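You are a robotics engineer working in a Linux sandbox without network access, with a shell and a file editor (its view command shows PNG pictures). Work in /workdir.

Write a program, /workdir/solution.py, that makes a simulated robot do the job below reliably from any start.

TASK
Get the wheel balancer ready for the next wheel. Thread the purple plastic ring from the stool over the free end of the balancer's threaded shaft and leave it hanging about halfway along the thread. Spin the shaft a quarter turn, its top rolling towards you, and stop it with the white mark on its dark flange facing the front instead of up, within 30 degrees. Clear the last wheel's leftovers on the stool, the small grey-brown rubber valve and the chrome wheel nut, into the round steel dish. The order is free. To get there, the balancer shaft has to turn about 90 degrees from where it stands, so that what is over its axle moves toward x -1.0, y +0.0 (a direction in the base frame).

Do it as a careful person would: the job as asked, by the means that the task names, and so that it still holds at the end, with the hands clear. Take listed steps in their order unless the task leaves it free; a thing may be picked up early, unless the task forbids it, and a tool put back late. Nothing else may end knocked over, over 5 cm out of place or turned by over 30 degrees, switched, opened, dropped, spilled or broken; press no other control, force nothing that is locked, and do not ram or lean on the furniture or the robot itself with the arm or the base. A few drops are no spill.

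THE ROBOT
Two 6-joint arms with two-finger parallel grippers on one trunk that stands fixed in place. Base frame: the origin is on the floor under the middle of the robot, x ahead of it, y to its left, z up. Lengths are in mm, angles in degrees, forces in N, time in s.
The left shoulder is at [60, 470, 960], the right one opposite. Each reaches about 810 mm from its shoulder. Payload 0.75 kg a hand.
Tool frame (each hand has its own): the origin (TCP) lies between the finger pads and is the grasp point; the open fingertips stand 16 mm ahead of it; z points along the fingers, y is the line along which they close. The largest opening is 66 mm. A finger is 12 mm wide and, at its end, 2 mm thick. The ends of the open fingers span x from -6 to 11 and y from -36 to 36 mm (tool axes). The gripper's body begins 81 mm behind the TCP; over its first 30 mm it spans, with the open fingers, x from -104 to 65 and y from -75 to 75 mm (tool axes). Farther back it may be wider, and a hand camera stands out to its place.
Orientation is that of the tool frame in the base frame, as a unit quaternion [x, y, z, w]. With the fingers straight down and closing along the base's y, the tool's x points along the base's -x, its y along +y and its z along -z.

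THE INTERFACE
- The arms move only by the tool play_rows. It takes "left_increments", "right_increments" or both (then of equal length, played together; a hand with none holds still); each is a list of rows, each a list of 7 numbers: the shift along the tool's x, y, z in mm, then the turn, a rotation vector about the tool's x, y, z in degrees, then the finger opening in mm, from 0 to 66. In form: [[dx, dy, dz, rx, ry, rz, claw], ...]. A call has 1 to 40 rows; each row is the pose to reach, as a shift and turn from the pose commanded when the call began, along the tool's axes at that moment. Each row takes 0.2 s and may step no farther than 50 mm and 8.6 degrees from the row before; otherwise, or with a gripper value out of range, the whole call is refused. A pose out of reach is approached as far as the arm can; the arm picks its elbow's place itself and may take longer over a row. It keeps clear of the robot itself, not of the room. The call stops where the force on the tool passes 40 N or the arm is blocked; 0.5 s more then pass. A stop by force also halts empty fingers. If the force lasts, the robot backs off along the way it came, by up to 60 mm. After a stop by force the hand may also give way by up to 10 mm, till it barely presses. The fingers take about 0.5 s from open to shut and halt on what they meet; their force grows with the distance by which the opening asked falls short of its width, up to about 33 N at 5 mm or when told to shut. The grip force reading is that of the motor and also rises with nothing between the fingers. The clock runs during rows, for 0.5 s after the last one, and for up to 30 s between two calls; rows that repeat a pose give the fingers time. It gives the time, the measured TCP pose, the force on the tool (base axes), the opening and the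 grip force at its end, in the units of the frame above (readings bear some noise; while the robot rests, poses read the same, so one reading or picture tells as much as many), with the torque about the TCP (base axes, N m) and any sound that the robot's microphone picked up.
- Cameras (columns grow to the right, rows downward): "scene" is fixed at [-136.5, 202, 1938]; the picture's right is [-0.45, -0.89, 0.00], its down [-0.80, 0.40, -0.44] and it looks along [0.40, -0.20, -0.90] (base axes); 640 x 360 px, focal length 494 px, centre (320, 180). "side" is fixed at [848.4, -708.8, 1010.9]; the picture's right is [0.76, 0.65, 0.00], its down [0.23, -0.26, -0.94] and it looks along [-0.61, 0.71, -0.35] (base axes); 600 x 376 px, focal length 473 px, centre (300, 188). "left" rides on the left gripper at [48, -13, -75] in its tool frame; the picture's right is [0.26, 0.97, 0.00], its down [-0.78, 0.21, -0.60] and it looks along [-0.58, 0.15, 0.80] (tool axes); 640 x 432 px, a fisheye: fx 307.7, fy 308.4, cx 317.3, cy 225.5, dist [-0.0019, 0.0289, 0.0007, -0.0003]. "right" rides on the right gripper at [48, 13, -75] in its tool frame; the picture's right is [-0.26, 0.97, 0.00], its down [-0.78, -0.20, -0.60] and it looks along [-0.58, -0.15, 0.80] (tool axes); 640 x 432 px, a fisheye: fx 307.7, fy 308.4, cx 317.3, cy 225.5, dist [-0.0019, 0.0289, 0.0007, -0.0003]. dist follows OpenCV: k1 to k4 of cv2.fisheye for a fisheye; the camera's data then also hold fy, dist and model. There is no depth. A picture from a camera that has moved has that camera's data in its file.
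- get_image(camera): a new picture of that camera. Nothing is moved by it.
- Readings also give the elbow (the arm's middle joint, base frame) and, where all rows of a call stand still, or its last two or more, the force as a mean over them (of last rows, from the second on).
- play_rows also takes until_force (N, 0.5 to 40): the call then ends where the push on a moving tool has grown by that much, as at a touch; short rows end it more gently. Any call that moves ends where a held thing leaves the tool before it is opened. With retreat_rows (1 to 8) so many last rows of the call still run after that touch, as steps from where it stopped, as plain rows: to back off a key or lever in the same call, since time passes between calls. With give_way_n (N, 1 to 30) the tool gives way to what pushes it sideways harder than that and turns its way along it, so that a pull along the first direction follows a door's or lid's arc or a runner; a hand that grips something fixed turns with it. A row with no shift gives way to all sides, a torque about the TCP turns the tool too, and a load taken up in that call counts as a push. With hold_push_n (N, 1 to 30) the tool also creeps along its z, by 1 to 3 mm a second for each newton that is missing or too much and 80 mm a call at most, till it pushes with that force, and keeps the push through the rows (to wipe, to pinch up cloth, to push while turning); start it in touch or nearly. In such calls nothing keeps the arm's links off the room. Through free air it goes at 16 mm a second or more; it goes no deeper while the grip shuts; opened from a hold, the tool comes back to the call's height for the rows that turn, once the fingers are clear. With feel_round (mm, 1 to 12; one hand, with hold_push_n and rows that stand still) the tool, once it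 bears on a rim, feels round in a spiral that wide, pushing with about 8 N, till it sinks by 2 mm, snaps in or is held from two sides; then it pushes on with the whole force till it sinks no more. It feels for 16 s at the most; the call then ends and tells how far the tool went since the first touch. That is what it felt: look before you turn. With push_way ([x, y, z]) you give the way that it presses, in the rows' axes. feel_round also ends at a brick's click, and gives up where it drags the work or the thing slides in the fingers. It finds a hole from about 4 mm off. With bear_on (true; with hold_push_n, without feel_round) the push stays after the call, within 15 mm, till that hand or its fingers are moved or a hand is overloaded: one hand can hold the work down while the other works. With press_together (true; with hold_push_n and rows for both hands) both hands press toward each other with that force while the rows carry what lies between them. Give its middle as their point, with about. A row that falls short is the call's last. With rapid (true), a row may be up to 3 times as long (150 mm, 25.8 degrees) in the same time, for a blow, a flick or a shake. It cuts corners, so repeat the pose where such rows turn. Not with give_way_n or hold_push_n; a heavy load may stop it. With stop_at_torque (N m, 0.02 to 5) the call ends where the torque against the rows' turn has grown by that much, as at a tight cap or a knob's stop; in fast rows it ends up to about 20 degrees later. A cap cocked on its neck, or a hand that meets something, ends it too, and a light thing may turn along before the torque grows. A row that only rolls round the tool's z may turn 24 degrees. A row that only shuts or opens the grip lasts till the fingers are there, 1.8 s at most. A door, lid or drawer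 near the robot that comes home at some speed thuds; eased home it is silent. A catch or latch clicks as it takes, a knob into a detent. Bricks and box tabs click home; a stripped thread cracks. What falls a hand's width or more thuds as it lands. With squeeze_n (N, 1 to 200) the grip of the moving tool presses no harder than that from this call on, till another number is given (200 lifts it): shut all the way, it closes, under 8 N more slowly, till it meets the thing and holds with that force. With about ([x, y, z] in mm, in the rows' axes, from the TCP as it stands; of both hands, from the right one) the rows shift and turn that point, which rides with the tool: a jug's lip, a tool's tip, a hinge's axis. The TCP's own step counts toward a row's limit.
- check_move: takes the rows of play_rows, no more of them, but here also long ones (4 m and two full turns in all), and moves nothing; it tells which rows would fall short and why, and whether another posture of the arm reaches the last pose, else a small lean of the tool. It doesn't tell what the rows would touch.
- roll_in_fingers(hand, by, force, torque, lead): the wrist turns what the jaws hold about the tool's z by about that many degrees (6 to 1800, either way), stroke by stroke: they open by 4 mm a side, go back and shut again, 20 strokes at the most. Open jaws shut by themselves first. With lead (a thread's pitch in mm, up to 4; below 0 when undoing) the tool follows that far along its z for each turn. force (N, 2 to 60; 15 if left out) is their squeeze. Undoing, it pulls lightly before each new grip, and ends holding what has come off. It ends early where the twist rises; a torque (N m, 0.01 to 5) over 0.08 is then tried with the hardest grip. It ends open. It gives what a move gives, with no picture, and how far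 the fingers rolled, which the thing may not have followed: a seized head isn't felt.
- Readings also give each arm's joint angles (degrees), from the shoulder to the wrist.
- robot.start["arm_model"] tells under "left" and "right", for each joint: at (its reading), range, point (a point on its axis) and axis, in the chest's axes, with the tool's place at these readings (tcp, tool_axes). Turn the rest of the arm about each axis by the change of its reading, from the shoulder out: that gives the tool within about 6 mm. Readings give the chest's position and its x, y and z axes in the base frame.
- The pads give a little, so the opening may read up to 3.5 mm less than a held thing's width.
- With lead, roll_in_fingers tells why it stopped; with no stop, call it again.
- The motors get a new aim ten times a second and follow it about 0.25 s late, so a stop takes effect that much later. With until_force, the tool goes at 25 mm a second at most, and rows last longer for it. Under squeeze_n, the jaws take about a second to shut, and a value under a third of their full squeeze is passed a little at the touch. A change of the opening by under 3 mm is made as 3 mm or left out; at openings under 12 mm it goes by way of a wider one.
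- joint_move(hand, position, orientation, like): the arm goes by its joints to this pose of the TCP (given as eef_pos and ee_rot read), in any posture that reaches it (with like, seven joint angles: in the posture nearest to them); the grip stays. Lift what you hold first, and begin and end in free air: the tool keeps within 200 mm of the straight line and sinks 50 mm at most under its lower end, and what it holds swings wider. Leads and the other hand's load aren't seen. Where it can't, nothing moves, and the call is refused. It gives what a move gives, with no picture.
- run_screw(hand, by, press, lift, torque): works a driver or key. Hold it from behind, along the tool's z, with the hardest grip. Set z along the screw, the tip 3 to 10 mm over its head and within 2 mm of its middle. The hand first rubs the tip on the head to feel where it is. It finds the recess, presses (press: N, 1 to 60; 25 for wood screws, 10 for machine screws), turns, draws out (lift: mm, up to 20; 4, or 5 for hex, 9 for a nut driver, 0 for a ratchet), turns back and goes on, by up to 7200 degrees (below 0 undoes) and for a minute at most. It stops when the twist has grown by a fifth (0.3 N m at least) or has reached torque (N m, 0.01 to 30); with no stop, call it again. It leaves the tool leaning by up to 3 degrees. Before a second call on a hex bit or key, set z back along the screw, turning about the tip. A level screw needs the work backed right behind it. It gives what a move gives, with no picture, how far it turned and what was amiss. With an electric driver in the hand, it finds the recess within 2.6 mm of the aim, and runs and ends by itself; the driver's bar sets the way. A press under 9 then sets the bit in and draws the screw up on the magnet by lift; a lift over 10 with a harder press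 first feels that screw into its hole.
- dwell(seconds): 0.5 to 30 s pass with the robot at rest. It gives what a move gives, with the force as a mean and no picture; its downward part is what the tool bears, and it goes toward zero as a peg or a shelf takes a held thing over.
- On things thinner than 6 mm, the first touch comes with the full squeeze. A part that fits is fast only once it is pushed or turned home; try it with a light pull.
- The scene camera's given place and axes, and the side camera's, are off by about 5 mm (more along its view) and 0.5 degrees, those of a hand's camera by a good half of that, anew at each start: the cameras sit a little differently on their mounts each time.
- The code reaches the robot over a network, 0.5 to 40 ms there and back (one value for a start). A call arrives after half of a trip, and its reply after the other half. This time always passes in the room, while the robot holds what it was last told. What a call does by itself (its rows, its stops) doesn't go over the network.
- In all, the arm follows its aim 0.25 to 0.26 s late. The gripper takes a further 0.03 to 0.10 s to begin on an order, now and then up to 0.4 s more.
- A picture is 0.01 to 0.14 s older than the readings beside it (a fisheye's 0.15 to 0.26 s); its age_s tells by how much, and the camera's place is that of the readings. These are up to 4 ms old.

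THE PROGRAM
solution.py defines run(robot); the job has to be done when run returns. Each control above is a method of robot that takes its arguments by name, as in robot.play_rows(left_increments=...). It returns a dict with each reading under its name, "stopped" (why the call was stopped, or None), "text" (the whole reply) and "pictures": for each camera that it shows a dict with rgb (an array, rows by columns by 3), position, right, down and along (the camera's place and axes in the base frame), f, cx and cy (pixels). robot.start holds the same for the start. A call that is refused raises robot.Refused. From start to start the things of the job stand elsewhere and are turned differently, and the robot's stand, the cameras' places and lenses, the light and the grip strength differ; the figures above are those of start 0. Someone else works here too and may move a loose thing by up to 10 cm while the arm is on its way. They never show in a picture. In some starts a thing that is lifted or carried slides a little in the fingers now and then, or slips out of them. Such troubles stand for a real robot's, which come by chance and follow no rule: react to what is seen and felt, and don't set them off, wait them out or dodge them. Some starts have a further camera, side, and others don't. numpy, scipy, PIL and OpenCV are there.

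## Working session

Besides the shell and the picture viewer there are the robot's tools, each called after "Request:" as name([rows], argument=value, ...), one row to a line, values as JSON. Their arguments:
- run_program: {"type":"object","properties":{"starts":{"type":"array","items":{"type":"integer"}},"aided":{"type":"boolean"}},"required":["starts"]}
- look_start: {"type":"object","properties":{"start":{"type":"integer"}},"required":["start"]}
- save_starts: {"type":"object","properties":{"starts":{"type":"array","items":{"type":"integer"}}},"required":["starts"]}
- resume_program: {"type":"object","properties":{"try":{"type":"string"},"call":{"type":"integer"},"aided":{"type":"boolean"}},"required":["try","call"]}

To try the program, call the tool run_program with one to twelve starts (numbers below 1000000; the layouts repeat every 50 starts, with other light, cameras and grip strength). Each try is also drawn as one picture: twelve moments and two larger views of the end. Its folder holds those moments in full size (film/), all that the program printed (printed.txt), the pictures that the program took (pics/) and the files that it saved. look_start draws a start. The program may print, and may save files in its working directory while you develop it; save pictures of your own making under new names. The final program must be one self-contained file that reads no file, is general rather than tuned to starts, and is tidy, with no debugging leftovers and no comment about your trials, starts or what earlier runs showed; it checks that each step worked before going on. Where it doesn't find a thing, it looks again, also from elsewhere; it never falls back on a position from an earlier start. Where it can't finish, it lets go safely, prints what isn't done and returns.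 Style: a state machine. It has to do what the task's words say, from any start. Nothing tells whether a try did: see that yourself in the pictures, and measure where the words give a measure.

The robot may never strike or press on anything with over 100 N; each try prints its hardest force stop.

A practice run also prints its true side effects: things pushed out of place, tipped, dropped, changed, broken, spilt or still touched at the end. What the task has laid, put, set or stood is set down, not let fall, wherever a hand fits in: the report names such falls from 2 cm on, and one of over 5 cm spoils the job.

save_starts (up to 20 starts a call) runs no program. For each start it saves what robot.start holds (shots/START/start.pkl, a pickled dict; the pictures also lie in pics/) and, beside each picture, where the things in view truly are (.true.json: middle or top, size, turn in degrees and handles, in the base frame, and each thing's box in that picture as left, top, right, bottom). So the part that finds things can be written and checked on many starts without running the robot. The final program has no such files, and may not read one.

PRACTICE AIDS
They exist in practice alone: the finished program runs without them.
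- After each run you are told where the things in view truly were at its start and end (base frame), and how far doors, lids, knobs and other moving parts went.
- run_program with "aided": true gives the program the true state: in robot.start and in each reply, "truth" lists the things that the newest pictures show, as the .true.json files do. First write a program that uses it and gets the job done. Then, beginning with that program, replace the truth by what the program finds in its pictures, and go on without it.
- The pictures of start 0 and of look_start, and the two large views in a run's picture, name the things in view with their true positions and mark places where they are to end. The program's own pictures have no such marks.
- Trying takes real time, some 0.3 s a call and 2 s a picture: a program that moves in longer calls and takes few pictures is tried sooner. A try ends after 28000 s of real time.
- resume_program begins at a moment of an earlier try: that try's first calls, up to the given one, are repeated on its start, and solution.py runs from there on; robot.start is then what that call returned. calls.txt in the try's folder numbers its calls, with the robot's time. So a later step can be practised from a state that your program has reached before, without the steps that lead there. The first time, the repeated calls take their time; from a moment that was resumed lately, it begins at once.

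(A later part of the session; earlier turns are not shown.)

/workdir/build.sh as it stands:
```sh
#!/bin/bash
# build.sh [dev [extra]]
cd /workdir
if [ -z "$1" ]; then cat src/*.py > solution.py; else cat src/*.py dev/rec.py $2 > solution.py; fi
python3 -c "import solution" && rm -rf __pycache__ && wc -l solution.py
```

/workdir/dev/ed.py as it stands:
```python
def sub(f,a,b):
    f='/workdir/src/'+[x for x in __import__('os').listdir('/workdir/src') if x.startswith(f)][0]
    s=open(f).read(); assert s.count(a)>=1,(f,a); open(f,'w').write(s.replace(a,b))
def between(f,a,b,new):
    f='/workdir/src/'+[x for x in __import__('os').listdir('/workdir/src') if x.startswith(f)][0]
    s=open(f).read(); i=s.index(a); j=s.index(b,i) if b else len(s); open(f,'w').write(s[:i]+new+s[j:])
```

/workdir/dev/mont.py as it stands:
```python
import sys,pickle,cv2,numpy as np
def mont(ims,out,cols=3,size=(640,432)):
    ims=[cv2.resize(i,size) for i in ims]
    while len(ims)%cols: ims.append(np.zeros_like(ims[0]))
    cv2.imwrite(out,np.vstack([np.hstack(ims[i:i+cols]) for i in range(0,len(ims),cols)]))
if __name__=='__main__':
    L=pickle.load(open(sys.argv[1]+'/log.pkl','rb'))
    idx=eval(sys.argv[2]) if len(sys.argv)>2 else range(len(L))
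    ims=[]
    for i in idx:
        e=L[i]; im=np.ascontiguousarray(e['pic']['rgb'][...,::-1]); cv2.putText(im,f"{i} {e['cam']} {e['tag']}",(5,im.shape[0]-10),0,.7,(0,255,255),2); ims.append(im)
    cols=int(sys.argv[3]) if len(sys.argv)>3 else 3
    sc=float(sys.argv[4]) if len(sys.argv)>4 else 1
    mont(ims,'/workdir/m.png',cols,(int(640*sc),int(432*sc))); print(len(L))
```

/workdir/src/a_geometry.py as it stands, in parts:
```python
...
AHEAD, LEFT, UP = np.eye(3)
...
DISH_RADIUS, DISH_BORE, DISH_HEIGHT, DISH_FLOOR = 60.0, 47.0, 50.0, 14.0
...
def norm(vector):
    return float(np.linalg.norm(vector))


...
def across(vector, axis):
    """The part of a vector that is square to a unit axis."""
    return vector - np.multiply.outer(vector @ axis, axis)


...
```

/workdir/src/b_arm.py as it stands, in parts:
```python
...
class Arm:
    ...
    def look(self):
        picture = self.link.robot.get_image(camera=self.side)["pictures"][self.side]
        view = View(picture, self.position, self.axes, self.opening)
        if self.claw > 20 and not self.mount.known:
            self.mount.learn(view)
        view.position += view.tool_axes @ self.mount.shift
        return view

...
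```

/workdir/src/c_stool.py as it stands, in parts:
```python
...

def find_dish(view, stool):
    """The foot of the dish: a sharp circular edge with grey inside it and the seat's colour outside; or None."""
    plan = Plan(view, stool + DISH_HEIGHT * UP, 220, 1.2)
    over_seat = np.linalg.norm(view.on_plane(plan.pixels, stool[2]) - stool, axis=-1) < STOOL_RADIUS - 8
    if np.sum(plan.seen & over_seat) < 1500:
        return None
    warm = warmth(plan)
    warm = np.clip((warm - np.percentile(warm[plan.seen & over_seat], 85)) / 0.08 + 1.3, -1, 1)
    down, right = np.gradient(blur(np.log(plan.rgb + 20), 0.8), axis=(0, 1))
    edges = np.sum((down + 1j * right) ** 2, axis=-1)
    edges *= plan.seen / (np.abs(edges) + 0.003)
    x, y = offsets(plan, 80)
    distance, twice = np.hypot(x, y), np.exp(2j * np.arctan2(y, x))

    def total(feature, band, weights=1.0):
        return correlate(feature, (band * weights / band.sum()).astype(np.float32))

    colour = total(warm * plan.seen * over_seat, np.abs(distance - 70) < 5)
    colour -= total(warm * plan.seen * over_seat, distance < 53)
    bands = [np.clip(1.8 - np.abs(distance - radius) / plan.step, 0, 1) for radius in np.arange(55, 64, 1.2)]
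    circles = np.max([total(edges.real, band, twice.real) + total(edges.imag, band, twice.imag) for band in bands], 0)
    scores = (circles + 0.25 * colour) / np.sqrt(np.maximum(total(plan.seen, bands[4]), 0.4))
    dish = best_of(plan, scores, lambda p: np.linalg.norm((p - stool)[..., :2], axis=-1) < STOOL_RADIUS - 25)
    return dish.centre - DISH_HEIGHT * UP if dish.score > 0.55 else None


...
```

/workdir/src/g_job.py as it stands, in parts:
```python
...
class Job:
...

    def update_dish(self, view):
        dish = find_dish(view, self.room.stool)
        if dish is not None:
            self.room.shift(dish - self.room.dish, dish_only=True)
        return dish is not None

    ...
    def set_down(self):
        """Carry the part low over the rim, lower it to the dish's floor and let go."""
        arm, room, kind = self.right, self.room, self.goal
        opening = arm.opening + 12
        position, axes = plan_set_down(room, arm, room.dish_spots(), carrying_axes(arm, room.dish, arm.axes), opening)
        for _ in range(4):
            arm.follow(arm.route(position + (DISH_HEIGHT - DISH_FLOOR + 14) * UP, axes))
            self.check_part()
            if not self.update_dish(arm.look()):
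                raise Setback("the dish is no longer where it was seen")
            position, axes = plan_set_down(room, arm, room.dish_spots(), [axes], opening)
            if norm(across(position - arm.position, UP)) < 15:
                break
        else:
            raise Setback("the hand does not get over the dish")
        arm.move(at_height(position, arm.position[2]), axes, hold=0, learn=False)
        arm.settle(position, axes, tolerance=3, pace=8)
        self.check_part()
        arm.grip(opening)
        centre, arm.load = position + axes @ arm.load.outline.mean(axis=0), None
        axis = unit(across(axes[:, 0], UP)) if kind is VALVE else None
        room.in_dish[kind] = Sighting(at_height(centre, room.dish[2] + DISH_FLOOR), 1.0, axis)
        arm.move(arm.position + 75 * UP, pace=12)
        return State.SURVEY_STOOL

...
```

View /workdir/m2.png

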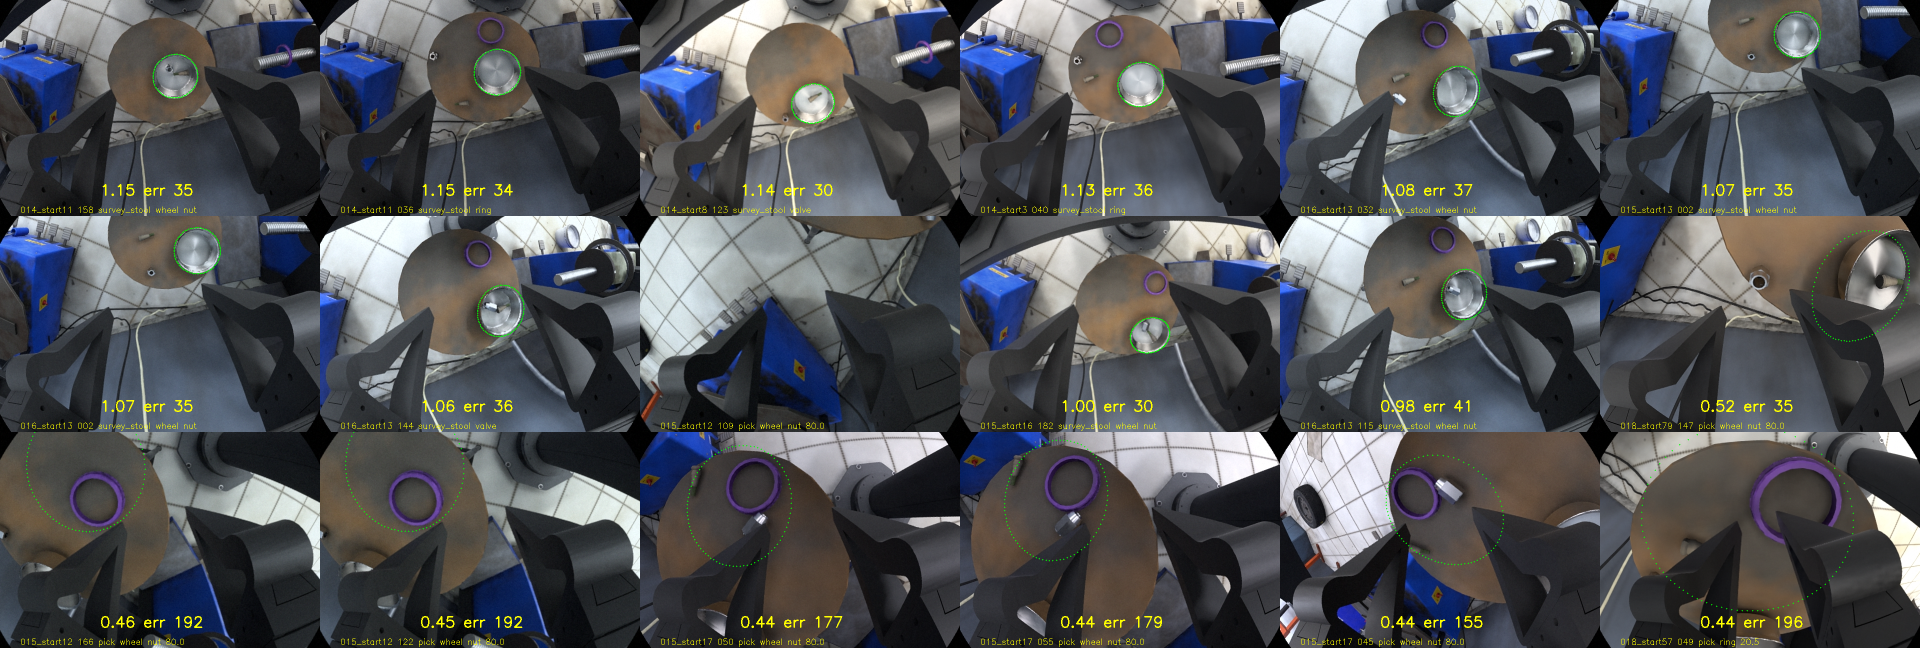

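```bash
cd /workdir; python3 - <<'E'
import sys; sys.path.insert(0,'dev')
from ed import *
sub('c','''def find_dish(view, stool):
    """The foot of the dish: a sharp circular edge with grey inside it and the seat's colour outside; or None."""''','''def find_dish(view, stool, expected=None):
    """The foot of the dish, or None. Its rim is a sharp circle with grey inside and the seat's colour outside."""''')
sub('c','''    return dish.centre - DISH_HEIGHT * UP if dish.score > 0.55 else None''','''    as_expected = expected is not None and norm(across(dish.centre - expected, UP)) < 25
    return dish.centre - DISH_HEIGHT * UP if dish.score > (0.35 if as_expected else 0.55) else None''')
sub('g','''    def update_dish(self, view):
        dish = find_dish(view, self.room.stool)''','''    def update_dish(self, view, expected=None):
        dish = find_dish(view, self.room.stool, expected)''')
sub('g','''self.update_dish(arm.look()):''','''self.update_dish(arm.look(), room.dish):''')
E
./build.sh dev; grep -n "set_down\|grip\|STOP" runs/018_start78/log.txt | tail -30; cat runs/018_start78/printed.txt
```

```text
1640 solution.py
11:11   l grip 66.0 -> 66.0 0.0 F [-1. -0. -9.]
21:20   l grip 0 -> 22.0 12.6 F [-7. -5.  5.]
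23:23   l grip 66.0 -> 65.8 0.0 F [10. -2. -8.]
25:25   l grip 66.0 -> 65.8 0.0 F [ -2.   0. -10.]
30:29   r grip 66.0 -> 66.0 0.1 F [3. 2. 1.]
39:34   r grip 26.0 -> 26.0 0.1 F [-18. -16.  -8.]
50:41   r grip 0 -> 0.0 31.4 F [-14. -15.   9.]
58:46   l grip 50 -> 49.8 0.0 F [10. -4. -7.]
77:60   l grip 0 -> 7.8 32.1 F [ 12. -12.  -4.]
78:61   r grip 26.0 -> 26.0 0.1 F [ 16.  10. -10.]
82:64   r grip 66.0 -> 66.0 0.1 F [ 11.   6. -12.]
99:77   l grip 36 -> 35.6 0.0 F [-2.  0.  6.]
101:79   l grip 66.0 -> 65.6 0.0 F [10. -9. -8.]
108:85   r grip 66.0 -> 66.0 0.0 F [ 14.  11. -11.]
116:89   r grip 34.0 -> 34.0 0.1 F [ 0.  0. -9.]
127:96   r grip 0 -> 12.1 31.6 F [-9. -8. 10.]
129:      plan_set_down [ 596.8 -126.3  678.5] y [-48.1  27.3 -13.6] z [ 22.9  15.4 -49.9] 1.1s
131:99 LOOK right set_down valve  {'alve': ([600.0, -130.0, 712.0], 28)}
133:      plan_set_down [ 594.4 -125.1  678.5] y [-48.1  27.3 -13.6] z [ 22.9  15.4 -49.9] 0.0s
136:102   r grip 24.0 -> 24.0 0.1 F [-18. -13.   9.]
140:106   r grip 66.0 -> 65.8 0.0 F [-1. -2. -9.]
148:110   r grip 44.0 -> 43.7 0.1 F [ 8.  5. -4.]
159:117   r grip 0 -> 20.5 31.3 F [-14.  -7.   9.]
161:      plan_set_down [ 570.3 -105.6  674.1] y [ -5.3 -53.2 -19.9] z [ 17.4  17.4 -51.4] 0.6s
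163:121 LOOK right set_down wheel nut  {' nut': ([577.0, -110.0, 716.0], 26)}
165:      plan_set_down [ 569.9 -105.   674.1] y [ -5.3 -53.2 -19.9] z [ 17.4  17.4 -51.4] 0.0s
168:124   r grip 32.5 -> 32.3 0.1 F [-15. -11.   9.]
172:128   r grip 66.0 -> 65.5 0.0 F [-1.  0. -9.]
```

Request:
run_program(starts=[80,81,82,83,84,85,86,87,88,89,90,91])

```text
start 80: the program ran to its end; ended at 213 s after 136 calls; force stops 0; side effects: none; picture: runs/019_start80/film.png
truly, at the start (base frame, mm): purple hub ring middle [402.0, -245.0, 640.0], turned -103.0 degrees; balancer shaft thread top [470.0, 190.0, 718.0], turned 0.0 degrees; balancer shaft middle [470.0, 334.0, 700.0], turned to 0.0 degrees (shut 0.0, open 360.0); perished snap-in valve middle [327.0, -280.0, 644.0], turned -10.0 degrees; top dish top [528.0, -147.0, 649.0], turned 84.0 degrees; chrome wheel nut middle [526.0, -277.0, 650.0], turned 71.0 degrees; steel parts dish middle [528.0, -147.0, 660.0], turned 84.0 degrees; workshop stool middle [450.0, -200.0, 318.0], turned -90.0 degrees
truly, at the end (base frame, mm): purple hub ring middle [470.0, 194.0, 687.0], turned 1.0 degrees; balancer shaft thread top [470.0, 190.0, 718.0], turned 0.0 degrees; balancer shaft middle [470.0, 334.0, 700.0], turned to 88.2 degrees (shut 0.0, open 360.0); perished snap-in valve middle [520.0, -162.0, 658.0], turned -30.0 degrees; top dish top [528.0, -147.0, 649.0], turned 84.0 degrees; chrome wheel nut middle [543.0, -134.0, 664.0], turned 73.0 degrees; steel parts dish middle [528.0, -147.0, 660.0], turned 84.0 degrees
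truly, parts that move: balancer shaft turns from 0 (shut) to 360 (open) degrees: 0 at the start, 0 to 88.2 on the way, 88.2 at the end; balancer hood turns from 0 (shut) to 72 (open) degrees: 72 at the start, 72 to 72 on the way, 72 at the end; distance gauge arm slides from 0 (shut) to 190 (open) mm: -0 at the start, -0 to -0 on the way, -0 at the end

start 81: the program ran to its end; ended at 344 s after 241 calls; force stops 0; side effects: none; picture: runs/019_start81/film.png
truly, at the start (base frame, mm): purple hub ring middle [344.0, -136.0, 640.0], turned 6.0 degrees; balancer shaft thread top [470.0, 190.0, 718.0], turned 0.0 degrees; balancer shaft middle [470.0, 334.0, 700.0], turned to 0.0 degrees (shut 0.0, open 360.0); perished snap-in valve middle [357.0, -277.0, 644.0], turned -17.0 degrees; top dish top [495.0, -129.0, 649.0], turned -5.0 degrees; chrome wheel nut middle [437.0, -280.0, 650.0], turned 18.0 degrees; steel parts dish middle [495.0, -129.0, 660.0], turned -5.0 degrees; balancer hood middle [766.0, 301.0, 844.0], turned to 72.0 degrees (shut 0.0, open 72.0); workshop stool middle [450.0, -200.0, 318.0], turned -90.0 degrees
truly, at the end (base frame, mm): purple hub ring middle [468.0, 192.0, 688.0], turned -2.0 degrees; balancer shaft thread top [470.0, 190.0, 718.0], turned 0.0 degrees; balancer shaft middle [470.0, 334.0, 700.0], turned to -85.2 degrees (shut 0.0, open 360.0); perished snap-in valve middle [497.0, -145.0, 658.0], turned -17.0 degrees; top dish top [495.0, -129.0, 649.0], turned -5.0 degrees; chrome wheel nut middle [480.0, -116.0, 664.0], turned -39.0 degrees; steel parts dish middle [495.0, -129.0, 660.0], turned -5.0 degrees
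truly, parts that move: balancer shaft turns from 0 (shut) to 360 (open) degrees: 0 at the start, -85.6 to 0 on the way, -85.2 at the end; balancer hood turns from 0 (shut) to 72 (open) degrees: 72 at the start, 72 to 72 on the way, 72 at the end; distance gauge arm slides from 0 (shut) to 190 (open) mm: -0 at the start, -0 to -0 on the way, -0 at the end
Setback in TURN_SHAFT: the left hand is blocked
Setback in TURN_SHAFT: the left hand is blocked
Setback in TURN_SHAFT: the left hand is blocked
Setback in TURN_SHAFT: the left hand is blocked
Setback in TURN_SHAFT: the left hand is blocked
Setback in TURN_SHAFT: the left hand is blocked
Setback in TURN_SHAFT: the left hand is blocked
Setback in TURN_SHAFT: the left hand is blocked
Setback in TURN_SHAFT: the left hand is blocked

start 82: the program ran to its end; ended at 208 s after 131 calls; force stops 0; side effects: none; picture: runs/019_start82/film.png
truly, at the start (base frame, mm): purple hub ring middle [319.0, -216.0, 640.0], turned -132.0 degrees; balancer shaft thread top [420.0, 140.0, 718.0], turned 0.0 degrees; balancer shaft middle [420.0, 284.0, 700.0], turned to 0.0 degrees (shut 0.0, open 360.0); perished snap-in valve middle [344.0, -304.0, 644.0], turned -109.0 degrees; top dish top [454.0, -286.0, 649.0], turned -174.0 degrees; chrome wheel nut middle [345.0, -355.0, 650.0], turned -64.0 degrees; steel parts dish middle [454.0, -286.0, 660.0], turned -174.0 degrees; balancer hood middle [716.0, 251.0, 844.0], turned to 72.0 degrees (shut 0.0, open 72.0)
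truly, at the end (base frame, mm): purple hub ring middle [423.0, 137.0, 686.0], turned -180.0 degrees; balancer shaft thread top [420.0, 140.0, 718.0], turned 0.0 degrees; balancer shaft middle [420.0, 284.0, 700.0], turned to 89.9 degrees (shut 0.0, open 360.0); perished snap-in valve middle [466.0, -288.0, 658.0], turned -99.0 degrees; top dish top [454.0, -286.0, 649.0], turned -174.0 degrees; chrome wheel nut middle [432.0, -298.0, 664.0], turned -64.0 degrees; steel parts dish middle [454.0, -286.0, 660.0], turned -174.0 degrees; balancer hood middle [716.0, 251.0, 844.0], turned to 72.0 degrees (shut 0.0, open 72.0); workshop stool middle [400.0, -250.0, 318.0], turned -90.0 degrees; distance gauge arm middle [458.0, 592.0, 802.0], slid to -0.0 (shut 0.0, open 190.0)
truly, parts that move: balancer shaft turns from 0 (shut) to 360 (open) degrees: 0 at the start, 0 to 89.9 on the way, 89.9 at the end; balancer hood turns from 0 (shut) to 72 (open) degrees: 72 at the start, 72 to 72 on the way, 72 at the end; distance gauge arm slides from 0 (shut) to 190 (open) mm: -0 at the start, -0 to -0 on the way, -0 at the end

start 83: the program ran to its end; ended at 211 s after 133 calls; force stops 0; side effects: none; picture: runs/019_start83/film.png
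truly, at the start (base frame, mm): purple hub ring middle [260.0, -171.0, 640.0], turned -74.0 degrees; balancer shaft thread top [370.0, 140.0, 718.0], turned 0.0 degrees; balancer shaft middle [370.0, 284.0, 700.0], turned to 0.0 degrees (shut 0.0, open 360.0); perished snap-in valve middle [329.0, -336.0, 644.0], turned 81.0 degrees; top dish top [415.0, -215.0, 649.0], turned -101.0 degrees; chrome wheel nut middle [392.0, -345.0, 650.0], turned -77.0 degrees; steel parts dish middle [415.0, -215.0, 660.0], turned -101.0 degrees; balancer hood middle [666.0, 251.0, 844.0], turned to 72.0 degrees (shut 0.0, open 72.0); workshop stool middle [350.0, -250.0, 318.0], turned -90.0 degrees
truly, at the end (base frame, mm): purple hub ring middle [370.0, 143.0, 687.0], turned -179.0 degrees; balancer shaft thread top [370.0, 140.0, 718.0], turned 0.0 degrees; balancer shaft middle [370.0, 284.0, 700.0], turned to 93.1 degrees (shut 0.0, open 360.0); perished snap-in valve middle [433.0, -215.0, 658.0], turned 80.0 degrees; top dish top [415.0, -215.0, 649.0], turned -101.0 degrees; chrome wheel nut middle [390.0, -215.0, 664.0], turned -95.0 degrees; steel parts dish middle [415.0, -215.0, 660.0], turned -101.0 degrees; balancer hood middle [666.0, 251.0, 844.0], turned to 72.0 degrees (shut 0.0, open 72.0); distance gauge arm middle [408.0, 592.0, 802.0], slid to -0.0 (shut 0.0, open 190.0); workshop stool middle [350.0, -250.0, 318.0], turned -90.0 degrees
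truly, parts that move: balancer shaft turns from 0 (shut) to 360 (open) degrees: 0 at the start, 0 to 93.1 on the way, 93.1 at the end; balancer hood turns from 0 (shut) to 72 (open) degrees: 72 at the start, 72 to 72 on the way, 72 at the end; distance gauge arm slides from 0 (shut) to 190 (open) mm: -0 at the start, -0 to -0 on the way, -0 at the end

start 84: the program ran to its end; ended at 294 s after 204 calls; force stops 0; side effects: none; picture: runs/019_start84/film.png
truly, at the start (base frame, mm): purple hub ring middle [335.0, -297.0, 640.0], turned 83.0 degrees; balancer shaft thread top [420.0, 190.0, 718.0], turned 0.0 degrees; balancer shaft middle [420.0, 334.0, 700.0], turned to 0.0 degrees (shut 0.0, open 360.0); perished snap-in valve middle [307.0, -229.0, 644.0], turned 95.0 degrees; top dish top [458.0, -152.0, 649.0], turned 1.0 degrees; chrome wheel nut middle [436.0, -267.0, 650.0], turned 44.0 degrees; steel parts dish middle [458.0, -152.0, 660.0], turned 1.0 degrees; balancer hood middle [716.0, 301.0, 844.0], turned to 72.0 degrees (shut 0.0, open 72.0); workshop stool middle [400.0, -200.0, 318.0], turned -90.0 degrees
truly, at the end (base frame, mm): purple hub ring middle [421.0, 183.0, 687.0], turned 172.0 degrees; balancer shaft thread top [420.0, 190.0, 718.0], turned 0.0 degrees; balancer shaft middle [420.0, 334.0, 700.0], turned to 91.6 degrees (shut 0.0, open 360.0); perished snap-in valve middle [441.0, -152.0, 658.0], turned 96.0 degrees; top dish top [458.0, -152.0, 649.0], turned 1.0 degrees; chrome wheel nut middle [473.0, -137.0, 664.0], turned 43.0 degrees; steel parts dish middle [458.0, -152.0, 660.0], turned 1.0 degrees; balancer hood middle [716.0, 301.0, 844.0], turned to 72.0 degrees (shut 0.0,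 open 72.0)
truly, parts that move: balancer shaft turns from 0 (shut) to 360 (open) degrees: 0 at the start, 0 to 91.6 on the way, 91.6 at the end; balancer hood turns from 0 (shut) to 72 (open) degrees: 72 at the start, 72 to 72 on the way, 72 at the end; distance gauge arm slides from 0 (shut) to 190 (open) mm: -0 at the start, -0 to -0 on the way, -0 at the end
Setback in SURVEY_STOOL: the ring is not in sight
Setback in SURVEY_STOOL: the ring is not in sight
Setback in SURVEY_STOOL: the ring is not in sight
Setback in SURVEY_STOOL: the ring is not in sight
Not done: the ring does not hang halfway along the thread.

start 85: the program ran to its end; ended at 298 s after 192 calls; force stops 0; side effects: none; picture: runs/019_start85/film.png
truly, at the start (base frame, mm): purple hub ring middle [292.0, -207.0, 640.0], turned 25.0 degrees; balancer shaft thread top [420.0, 140.0, 718.0], turned 0.0 degrees; balancer shaft middle [420.0, 284.0, 700.0], turned to 0.0 degrees (shut 0.0, open 360.0); perished snap-in valve middle [331.0, -313.0, 644.0], turned -123.0 degrees; top dish top [464.0, -206.0, 649.0], turned 20.0 degrees; chrome wheel nut middle [394.0, -313.0, 650.0], turned -18.0 degrees; steel parts dish middle [464.0, -206.0, 660.0], turned 20.0 degrees; balancer hood middle [716.0, 251.0, 844.0], turned to 72.0 degrees (shut 0.0, open 72.0)
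truly, at the end (base frame, mm): purple hub ring middle [419.0, 141.0, 688.0], turned 4.0 degrees; balancer shaft thread top [420.0, 140.0, 718.0], turned 0.0 degrees; balancer shaft middle [420.0, 284.0, 700.0], turned to 92.4 degrees (shut 0.0, open 360.0); perished snap-in valve middle [478.0, -218.0, 658.0], turned -119.0 degrees; top dish top [464.0, -206.0, 649.0], turned 20.0 degrees; chrome wheel nut middle [468.0, -185.0, 659.0], turned 4.0 degrees; steel parts dish middle [464.0, -206.0, 660.0], turned 20.0 degrees; balancer hood middle [716.0, 251.0, 844.0], turned to 72.0 degrees (shut 0.0, open 72.0); workshop stool middle [400.0, -250.0, 318.0], turned -90.0 degrees; distance gauge arm middle [458.0, 592.0, 802.0], slid to -0.0 (shut 0.0, open 190.0)
truly, parts that move: balancer shaft turns from 0 (shut) to 360 (open) degrees: 0 at the start, 0 to 92.4 on the way, 92.4 at the end; balancer hood turns from 0 (shut) to 72 (open) degrees: 72 at the start, 72 to 72 on the way, 72 at the end; distance gauge arm slides from 0 (shut) to 190 (open) mm: -0 at the start, -0 to -0 on the way, -0 at the end
Setback in PICK: the wheel nut is no longer where it was seen
Setback in PICK: stopped in row 10 (right hand): the held thing left the tool; the commanded pose is now the measured one
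Setback in PICK: stopped in row 8 (right hand): the held thing left the tool; the commanded pose is now the measured one

start 86: the program ran to its end; ended at 227 s after 140 calls; force stops 0; side effects: none; picture: runs/019_start86/film.png
truly, at the start (base frame, mm): purple hub ring middle [303.0, -175.0, 640.0], turned 174.0 degrees; balancer shaft thread top [370.0, 140.0, 718.0], turned 0.0 degrees; balancer shaft middle [370.0, 284.0, 700.0], turned to 0.0 degrees (shut 0.0, open 360.0); perished snap-in valve middle [310.0, -238.0, 644.0], turned -74.0 degrees; top dish top [430.0, -199.0, 649.0], turned 78.0 degrees; chrome wheel nut middle [444.0, -333.0, 650.0], turned 174.0 degrees; steel parts dish middle [430.0, -199.0, 660.0], turned 78.0 degrees; workshop stool middle [350.0, -250.0, 318.0], turned -90.0 degrees; balancer hood middle [666.0, 251.0, 844.0], turned to 72.0 degrees (shut 0.0, open 72.0)
truly, at the end (base frame, mm): purple hub ring middle [372.0, 133.0, 687.0], turned -2.0 degrees; balancer shaft thread top [370.0, 140.0, 718.0], turned 0.0 degrees; balancer shaft middle [370.0, 284.0, 700.0], turned to 92.3 degrees (shut 0.0, open 360.0); perished snap-in valve middle [447.0, -202.0, 658.0], turned -94.0 degrees; top dish top [430.0, -199.0, 649.0], turned 78.0 degrees; chrome wheel nut middle [409.0, -199.0, 664.0], turned -149.0 degrees; steel parts dish middle [430.0, -199.0, 660.0], turned 78.0 degrees; balancer hood middle [666.0, 251.0, 844.0], turned to 72.0 degrees (shut 0.0, open 72.0); distance gauge arm middle [408.0, 592.0, 802.0], slid to -0.0 (shut 0.0, open 190.0); workshop stool middle [350.0, -250.0, 318.0], turned -90.0 degrees
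truly, parts that move: balancer shaft turns from 0 (shut) to 360 (open) degrees: 0 at the start, -0.6 to 92.3 on the way, 92.3 at the end; balancer hood turns from 0 (shut) to 72 (open) degrees: 72 at the start, 72 to 72 on the way, 72 at the end; distance gauge arm slides from 0 (shut) to 190 (open) mm: -0 at the start, -0 to -0 on the way, -0 at the end

start 87: the program ran to its end; ended at 363 s after 263 calls; force stops 0; side effects: none; picture: runs/019_start87/film.png
truly, at the start (base frame, mm): purple hub ring middle [338.0, -240.0, 640.0], turned -175.0 degrees; balancer shaft thread top [420.0, 90.0, 718.0], turned 0.0 degrees; balancer shaft middle [420.0, 234.0, 700.0], turned to 0.0 degrees (shut 0.0, open 360.0); perished snap-in valve middle [463.0, -367.0, 644.0], turned -7.0 degrees; top dish top [474.0, -261.0, 649.0], turned 170.0 degrees; chrome wheel nut middle [398.0, -393.0, 650.0], turned -31.0 degrees; steel parts dish middle [474.0, -261.0, 660.0], turned 170.0 degrees; workshop stool middle [400.0, -300.0, 318.0], turned -90.0 degrees
truly, at the end (base frame, mm): purple hub ring middle [338.0, -240.0, 640.0], turned -175.0 degrees; balancer shaft thread top [420.0, 90.0, 718.0], turned 0.0 degrees; balancer shaft middle [420.0, 234.0, 700.0], turned to 92.1 degrees (shut 0.0, open 360.0); perished snap-in valve middle [462.0, -275.0, 658.0], turned -26.0 degrees; top dish top [474.0, -261.0, 649.0], turned 170.0 degrees; chrome wheel nut middle [492.0, -258.0, 664.0], turned -63.0 degrees; steel parts dish middle [474.0, -261.0, 660.0], turned 170.0 degrees; balancer hood middle [716.0, 201.0, 844.0], turned to 72.0 degrees (shut 0.0, open 72.0); workshop stool middle [400.0, -300.0, 318.0], turned -90.0 degrees
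truly, parts that move: balancer shaft turns from 0 (shut) to 360 (open) degrees: 0 at the start, 0 to 92.1 on the way, 92.1 at the end; balancer hood turns from 0 (shut) to 72 (open) degrees: 72 at the start, 72 to 72 on the way, 72 at the end; distance gauge arm slides from 0 (shut) to 190 (open) mm: -0 at the start, -0 to -0 on the way, -0 at the end
Setback in SURVEY_STOOL: the ring is not in sight
Setback in SURVEY_STOOL: the ring is not in sight
Setback in SURVEY_STOOL: the ring is not in sight
Setback in SURVEY_STOOL: the ring is not in sight
Setback in PICK: the wheel nut is no longer where it was seen
Setback in PICK: the wheel nut is no longer where it was seen
Setback in PICK: the wheel nut is no longer where it was seen
Setback in PICK: the wheel nut is no longer where it was seen
Setback in PICK: the wheel nut is no longer where it was seen
Setback in PICK: the wheel nut is no longer where it was seen
Setback in PICK: the wheel nut is no longer where it was seen
Setback in PICK: the wheel nut is no longer where it was seen
Setback in PICK: the wheel nut is no longer where it was seen
Not done: the ring does not hang halfway along the thread.
Not done: the wheel nut is not in the dish.

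start 88: the program ran to its end; ended at 212 s after 139 calls; force stops 0; side effects: none; picture: runs/019_start88/film.png
truly, at the start (base frame, mm): purple hub ring middle [341.0, -229.0, 640.0], turned 149.0 degrees; balancer shaft thread top [420.0, 90.0, 718.0], turned 0.0 degrees; balancer shaft middle [420.0, 234.0, 700.0], turned to 0.0 degrees (shut 0.0, open 360.0); perished snap-in valve middle [365.0, -399.0, 644.0], turned -22.0 degrees; top dish top [496.0, -270.0, 649.0], turned -177.0 degrees; chrome wheel nut middle [434.0, -385.0, 650.0], turned 147.0 degrees; steel parts dish middle [496.0, -270.0, 660.0], turned -177.0 degrees; balancer hood middle [716.0, 201.0, 844.0], turned to 72.0 degrees (shut 0.0, open 72.0)
truly, at the end (base frame, mm): purple hub ring middle [423.0, 84.0, 686.0], turned 176.0 degrees; balancer shaft thread top [420.0, 90.0, 718.0], turned 0.0 degrees; balancer shaft middle [420.0, 234.0, 700.0], turned to 89.3 degrees (shut 0.0, open 360.0); perished snap-in valve middle [500.0, -256.0, 658.0], turned -21.0 degrees; top dish top [496.0, -270.0, 649.0], turned -177.0 degrees; chrome wheel nut middle [472.0, -275.0, 664.0], turned -173.0 degrees; steel parts dish middle [496.0, -270.0, 660.0], turned -177.0 degrees; balancer hood middle [716.0, 201.0, 844.0], turned to 72.0 degrees (shut 0.0, open 72.0); workshop stool middle [400.0, -300.0, 318.0], turned -90.0 degrees
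truly, parts that move: balancer shaft turns from 0 (shut) to 360 (open) degrees: 0 at the start, -2.8 to 89.3 on the way, 89.3 at the end; balancer hood turns from 0 (shut) to 72 (open) degrees: 72 at the start, 72 to 72 on the way, 72 at the end; distance gauge arm slides from 0 (shut) to 190 (open) mm: -0 at the start, -0 to -0 on the way, -0 at the end

start 89: the program ran to its end; ended at 211 s after 135 calls; force stops 0; side effects: none; picture: runs/019_start89/film.png
truly, at the start (base frame, mm): purple hub ring middle [322.0, -144.0, 640.0], turned 157.0 degrees; balancer shaft thread top [420.0, 190.0, 718.0], turned 0.0 degrees; balancer shaft middle [420.0, 334.0, 700.0], turned to 0.0 degrees (shut 0.0, open 360.0); perished snap-in valve middle [455.0, -290.0, 644.0], turned 134.0 degrees; top dish top [487.0, -149.0, 649.0], turned 90.0 degrees; chrome wheel nut middle [314.0, -220.0, 650.0], turned 66.0 degrees; steel parts dish middle [487.0, -149.0, 660.0], turned 90.0 degrees; balancer hood middle [716.0, 301.0, 844.0], turned to 72.0 degrees (shut 0.0, open 72.0); workshop stool middle [400.0, -200.0, 318.0], turned -90.0 degrees
truly, at the end (base frame, mm): purple hub ring middle [418.0, 190.0, 686.0], turned 177.0 degrees; balancer shaft thread top [420.0, 190.0, 718.0], turned 0.0 degrees; balancer shaft middle [420.0, 334.0, 700.0], turned to 90.8 degrees (shut 0.0, open 360.0); perished snap-in valve middle [489.0, -134.0, 658.0], turned 152.0 degrees; top dish top [487.0, -149.0, 649.0], turned 90.0 degrees; chrome wheel nut middle [467.0, -160.0, 664.0], turned 66.0 degrees; steel parts dish middle [487.0, -149.0, 660.0], turned 90.0 degrees; balancer hood middle [716.0, 301.0, 844.0], turned to 72.0 degrees (shut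 0.0, open 72.0)
truly, parts that move: balancer shaft turns from 0 (shut) to 360 (open) degrees: 0 at the start, -0.1 to 90.8 on the way, 90.8 at the end; balancer hood turns from 0 (shut) to 72 (open) degrees: 72 at the start, 72 to 72 on the way, 72 at the end; distance gauge arm slides from 0 (shut) to 190 (open) mm: -0 at the start, -0 to -0 on the way, -0 at the end

start 90: the program ran to its end; ended at 226 s after 143 calls; force stops 0; side effects: none; picture: runs/019_start90/film.png
truly, at the start (base frame, mm): purple hub ring middle [267.0, -240.0, 640.0], turned 152.0 degrees; balancer shaft thread top [370.0, 140.0, 718.0], turned 0.0 degrees; balancer shaft middle [370.0, 284.0, 700.0], turned to 0.0 degrees (shut 0.0, open 360.0); perished snap-in valve middle [297.0, -373.0, 644.0], turned -97.0 degrees; top dish top [414.0, -202.0, 649.0], turned 128.0 degrees; chrome wheel nut middle [459.0, -330.0, 650.0], turned -168.0 degrees; balancer hood middle [666.0, 251.0, 844.0], turned to 72.0 degrees (shut 0.0, open 72.0); steel parts dish middle [414.0, -202.0, 660.0], turned 128.0 degrees
truly, at the end (base frame, mm): purple hub ring middle [375.0, 129.0, 686.0], turned 174.0 degrees; balancer shaft thread top [370.0, 140.0, 718.0], turned 0.0 degrees; balancer shaft middle [370.0, 284.0, 700.0], turned to 94.7 degrees (shut 0.0, open 360.0); perished snap-in valve middle [395.0, -201.0, 658.0], turned -96.0 degrees; top dish top [414.0, -202.0, 649.0], turned 128.0 degrees; chrome wheel nut middle [437.0, -208.0, 664.0], turned 169.0 degrees; steel parts dish middle [414.0, -202.0, 660.0], turned 128.0 degrees; balancer hood middle [666.0, 251.0, 844.0], turned to 72.0 degrees (shut 0.0, open 72.0)
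truly, parts that move: balancer shaft turns from 0 (shut) to 360 (open) degrees: 0 at the start, 0 to 94.7 on the way, 94.7 at the end; balancer hood turns from 0 (shut) to 72 (open) degrees: 72 at the start, 72 to 72 on the way, 72 at the end; distance gauge arm slides from 0 (shut) to 190 (open) mm: -0 at the start, -0 to -0 on the way, -0 at the end

start 91: the program ran to its end; ended at 211 s after 134 calls; force stops 0; side effects: none; picture: runs/019_start91/film.png
truly, at the start (base frame, mm): purple hub ring middle [419.0, -146.0, 640.0], turned -2.0 degrees; balancer shaft thread top [520.0, 240.0, 718.0], turned 0.0 degrees; balancer shaft middle [520.0, 384.0, 700.0], turned to 0.0 degrees (shut 0.0, open 360.0); perished snap-in valve middle [415.0, -247.0, 644.0], turned -49.0 degrees; top dish top [550.0, -130.0, 649.0], turned -90.0 degrees; chrome wheel nut middle [481.0, -265.0, 650.0], turned -142.0 degrees; steel parts dish middle [550.0, -130.0, 660.0], turned -90.0 degrees; balancer hood middle [816.0, 351.0, 844.0], turned to 72.0 degrees (shut 0.0, open 72.0); workshop stool middle [500.0, -150.0, 318.0], turned -90.0 degrees
truly, at the end (base frame, mm): purple hub ring middle [522.0, 239.0, 686.0], turned -6.0 degrees; balancer shaft thread top [520.0, 240.0, 718.0], turned 0.0 degrees; balancer shaft middle [520.0, 384.0, 700.0], turned to 93.1 degrees (shut 0.0, open 360.0); perished snap-in valve middle [566.0, -120.0, 658.0], turned 12.0 degrees; top dish top [550.0, -130.0, 649.0], turned -90.0 degrees; chrome wheel nut middle [536.0, -136.0, 664.0], turned -149.0 degrees; steel parts dish middle [550.0, -130.0, 660.0], turned -90.0 degrees
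truly, parts that move: balancer shaft turns from 0 (shut) to 360 (open) degrees: 0 at the start, 0 to 93.1 on the way, 93.1 at the end; balancer hood turns from 0 (shut) to 72 (open) degrees: 72 at the start, 72 to 72 on the way, 72 at the end; distance gauge arm slides from 0 (shut) to 190 (open) mm: -0 at the start, -0 to -0 on the way, -0 at the end
```

```bash
cd /workdir; head -c 7000 runs/019_start81/log.txt; echo ....; grep -n "find_mark" runs/019_start81/log.txt
```

```text
1 LOOK left locate_shaft mark  {}
4 LOOK left locate_shaft mark  {}
      find_shaft Shaft(middle=([464.1, 222.8, 690.7]), axis=([-0.1,  1. ,  0. ]), score=0.22869668900966644)  0.1s
6   l at [464.  222.9 797.5] err [-0.1  0.1 -2.5] F [-12.   8.   5.] w 66.1 j [  31.   37.   87.   -0.   56. -148.]
7 LOOK left locate_shaft mark  {}
      find_shaft Shaft(middle=([467.2, 203.3, 696.4]), axis=([-0.,  1.,  0.]), score=0.2403022199869156)  0.1s
8   l at [464.2 225.  753.6] err [-2.1  2.1 -3. ] F [-1. -2.  6.] w 66.1 j [  31.   42.   88.   -0.   51. -149.]
9 LOOK left locate_shaft mark  {}
      find_shaft Shaft(middle=([469.2, 204.4, 698.4]), axis=([-0.1,  1. ,  0. ]), score=0.2109983265399933)  0.1s
10   l at [464.3 225.2 809. ] err [-3.7  2.2 -9.7] F [ 0. -1. -9.] w 66.1 j [  31.   36.   86.    0.   60. -149.]
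11   l grip 66.0 -> 66.1 0.1 F [ 0. -1. -9.]
14 LOOK left gauge_shaft mark  {}
      find_shaft Shaft(middle=([488.2, 213.9, 693.7]), axis=([-0.1,  1. ,  0. ]), score=0.21458351612091064)  0.1s
      find_mark -7.876049364582045  0.0s
      find_hanging_ring None  0.0s
16   l at [459.8 308.6 833.9] err [-0.2  0.6  0.2] F [ 2. -2.  6.] w 66.1 j [22. 26. 99. -0. 55. 22.]
17 LOOK left turn_shaft mark  {}
      find_shaft Shaft(middle=([469.4, 203.4, 697.6]), axis=([-0.1,  1. , -0. ]), score=0.21899288892745972)  0.1s
18   l at [524.1 359.5 821.4] err [-2.2  1.5 -2.3] F [-16.   3.   2.] w 66.1 j [13. 34. 86.  0. 60. 17.]
19   l at [541.3 360.5 778.2] err [15.   2.5 21.2] F [-1.  3. 17.] w 65.7 j [13. 40. 86.  0. 50. 18.]
20   l at [535.6 358.1 797.6] err [-4.1 -2.9 -5.5] F [17. -4. -8.] w 66.1 j [13. 37. 87.  1. 53. 17.]
21   l at [532.9 358.5 843.2] err [-2.7  0.4 -6.8] F [-0.  1. -9.] w 66.1 j [13. 32. 85.  1. 60. 17.]
24   l grip 66.0 -> 66.1 0.1 F [ 12. -10.  -2.]
27 LOOK left gauge_shaft mark  {}
      find_shaft Shaft(middle=([488. , 216.1, 693.8]), axis=([-0.1,  1. ,  0. ]), score=0.22144952416419983)  0.1s
      find_mark 72.97466172610075  0.0s
      find_hanging_ring None  0.0s
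29   l at [460.2 308.7 834.8] err [0.2 0.7 1.1] F [ 2. -2.  6.] w 66.1 j [22. 26. 99.  0. 55. 22.]
30 LOOK left turn_shaft mark  {}
      find_shaft Shaft(middle=([469.3, 202.6, 698.1]), axis=([-0.1,  1. , -0. ]), score=0.21324889361858368)  0.1s
31   l at [479.9 357.6 821.3] err [-2.1 -0.4 -2.4] F [-14.   3.   3.] w 66.1 j [15. 28. 98.  0. 54. 18.]
32   l at [495.3 359.5 804. ] err [13.3  1.5 25.2] F [-9.  5. 30.] w 65.4 j [14. 30. 99.  0. 48. 18.]
33   l at [492.9 357.1 827.9] err [-0.8 -2.8 -1. ] F [ -0.   0. -10.] w 66.1 j [15. 27. 98.  0. 51. 18.]
34   l at [492.9 357.1 848.8] err [ 0.   0.  -1.2] F [-0.  0. -9.] w 66.1 j [14. 25. 97.  0. 54. 18.]
36   l grip 66.0 -> 66.1 0.0 F [ 11. -11.  -1.]
39 LOOK left gauge_shaft mark  {}
      find_shaft Shaft(middle=([488.9, 215. , 694.5]), axis=([-0.1,  1. ,  0. ]), score=0.2196042537689209)  0.1s
      find_mark None  0.0s
42 LOOK left gauge_shaft mark  {}
      find_shaft Shaft(middle=([474.8, 202.7, 689.8]), axis=([-0.,  1., -0.]), score=0.2307540774345398)  0.1s
      find_mark -2.7830911856413962  0.0s
      find_hanging_ring None  0.0s
44   l at [459.7 307.2 832.5] err [-0.3 -0.8 -1.2] F [ 2. -1.  6.] w 66.1 j [22. 26. 98.  0. 56. 22.]
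45 LOOK left turn_shaft mark  {}
      find_shaft Shaft(middle=([468.7, 204.6, 697.8]), axis=([-0.1,  1. , -0. ]), score=0.22324350476264954)  0.1s
46   l at [523.7 358.6 823.4] err [-2.6  0.6 -0.3] F [-16.   3.   2.] w 66.1 j [13. 34. 86.  0. 60. 17.]
47   l at [540.5 359.9 778.6] err [14.2  1.9 21.6] F [-2.  3. 18.] w 66.1 j [13. 39. 86.  0. 50. 17.]
48   l at [534.7 359.3 800.7] err [-4.2 -1.1 -2.8] F [ 7. -1. -8.] w 66.1 j [13. 37. 87.  1. 54. 16.]
49   l at [533.8 357.9 849.2] err [-0.9 -1.4 -0.8] F [  1.   0. -10.] w 66.1 j [13. 32. 84.  0. 61. 16.]
51   l grip 66.0 -> 66.1 0.0 F [ 11. -11.  -2.]
54 LOOK left gauge_shaft mark  {}
      find_shaft Shaft(middle=([488.1, 215. , 693.8]), axis=([-0.1,  1. ,  0. ]), score=0.2251148819923401)  0.1s
      find_mark 75.52114081557107  0.0s
      find_hanging_ring None  0.0s
56   l at [460.2 308.5 834.5] err [0.2 0.5 0.8] F [ 2. -3.  6.] w 66.1 j [22. 26. 99.  0. 55. 22.]
57 LOOK left turn_shaft mark  {}
      find_shaft Shaft(middle=([469.4, 202.5, 697.8]), axis=([-0.,  1., -0.]), score=0.22279605269432068)  0.1s
58   l at [478.4 357.4 821.3] err [-1.8 -0.6 -2.4] F [-12.   4.   4.] w 66.1 j [15. 28. 99.  0. 54. 18.]
59   l at [493.6 358.8 804.9] err [13.4  0.8 25.8] F [-11.   7.  30.] w 65.4 j [14. 30. 99.  0. 47. 17.]
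60   l at [491.7 357.  831.2] err [-0.2 -2.3  1.4] F [-0.  2. -9.] w 66.1 j [15. 26. 99.  0. 51. 17.]
61   l at [491.8 356.2 851.1] err [ 0.1 -0.8  1.1] F [ 0.  1. -9.] w 66.1 j [15. 24. 98.  0. 54. 17.]
63   l grip 66.0 -> 66.1 0.0 F [ 10. -10.  -1.]
66 LOOK left gauge_shaft mark  {}
      find_shaft Shaft(middle=([489.6, 216. , 695.3]), axis=([-0.1,  1. ,  0. ]), score=0.21642324328422546)  0.1s
      find_mark 76.79438036030623  0.0s
      find_hanging_ring None  0.0s
68   l at [459.5 308.4 832.3] err [-0.5  0.4 -1.4] F [ 2. -1.  5.] w 66.1 j [22. 26. 99. -0. 56. 22.]
69 LOOK left turn_shaft mark  {}
      find_shaft Shaft(middle=([468.1, 205.5, 697.4]), axis=([-0.1,  1. , -0. ]), score=0.22093845903873444)  0.1s
70   l at [477.8 358.2 822.9] err [-1.5  0.2 -0.8] F [-8.  2.  4.] w 66.1 j [15. 27. 99.  0. 54. 18.]
71   l at [493.2 359.4 804.5] err [13.9  1.4 25.3] F [-7.  6. 29.] w 65.4 j [14. 30. 99.  0. 48. 18.]
72   l at [490.3 357.7 830.2] err [-1.3 -2.2  0.8] F [ 0. -0. -9.] w 66.1 j [14. 26. 99.  0. 51. 18.]
73   l at [489.3 357.9 851.8] err [-1.   0.2  1.8] F [  0.   0. -10.] w 66.1 j [14. 24. 99.  0. 53. 18.]
75   l grip 66.0 -> 66.1 0.1 F [10. -8. -2.]
78 LOOK left gauge_shaft mark  {}
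      find_shaft Shaft(middle=([487.9, 215.2, 694. ]), axis=([-0.1,  1. ,  0. ]), score=0.22672320902347565)  0.1s
      find_mark 74.24790127083591  0.0s
      find_hanging_ring None  0.0s
80   l at [460.3 307.1 835.4] err [ 0.3 -0.9  1.7] F [ 3. -2.  6.] w 66.1 j [22. 26. 99. -0. 56. 22.]
81 LOOK left turn_shaft mark  {}
      find_shaft Shaft(middle=([468.4, 202.5, 697.7]), axis=([-0.1,  1. , -0. ]), score=0.213155135512352)  0.1s
82   l at [480.7 358.  823.5] err [-0.4 -0.  -0.2] F [-13.   2.   3.] w 66.1 j [15. 27. 98.  0. 54. 18.]
83   l at [495.2 358.9 805.3] err [14.1  0.9 26.3] F [-9.  5. 30.] w 65.7 j [14. 30. 99.  1. 48. 18.]
84   l at [493.4 358.2 828.3] err [-0.2 -1.3 -1.9] F [ 0.  1. -9.] w 66.1 j [14. 27. 99.  1. 50. 18.]
85   l at [493.  357.3 848.8] err [-0.4 -0.9 -1.2] F [-0.  1. -9.] w 66.1 j [14. 25. 98.  1. 54. 18.]
87   l grip 66.0 -> 66.1 0.1 F [ 11. -11.  -2.]
90 LOOK left gauge_shaft mark  {}
      find_shaft Shaft(middle=([488.2, 215. , 693.7]), axis=([-0.1,  1. , -0. ]), score=0.22058133780956268)  0.1s
      find_mark 74.8845210432035  0.0s
      find_hanging_ring None  0.0s
92   l at [459.6 308.1 833. ] err [-0.4  0.1 -0.7] F [ 2. -2.  6.] w 66.1 j [22. 26. 99.  0. 56. 22.]
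93 LOOK left turn_shaft mark  {}
      find_s....
14:      find_mark -7.876049364582045  0.0s
26:      find_mark 72.97466172610075  0.0s
38:      find_mark None  0.0s
41:      find_mark -2.7830911856413962  0.0s
53:      find_mark 75.52114081557107  0.0s
65:      find_mark 76.79438036030623  0.0s
77:      find_mark 74.24790127083591  0.0s
89:      find_mark 74.8845210432035  0.0s
101:      find_mark 76.15776058793864  0.0s
113:      find_mark 76.79438036030623  0.0s
125:      find_mark 74.8845210432035  0.0s
206:      find_mark 79.97747922214415  0.0s
```

```bash
cd /workdir; python3 dev/ds.py '019_start81' 'locate|gauge|turn' 4 0.75 :12
```

```text
12
```

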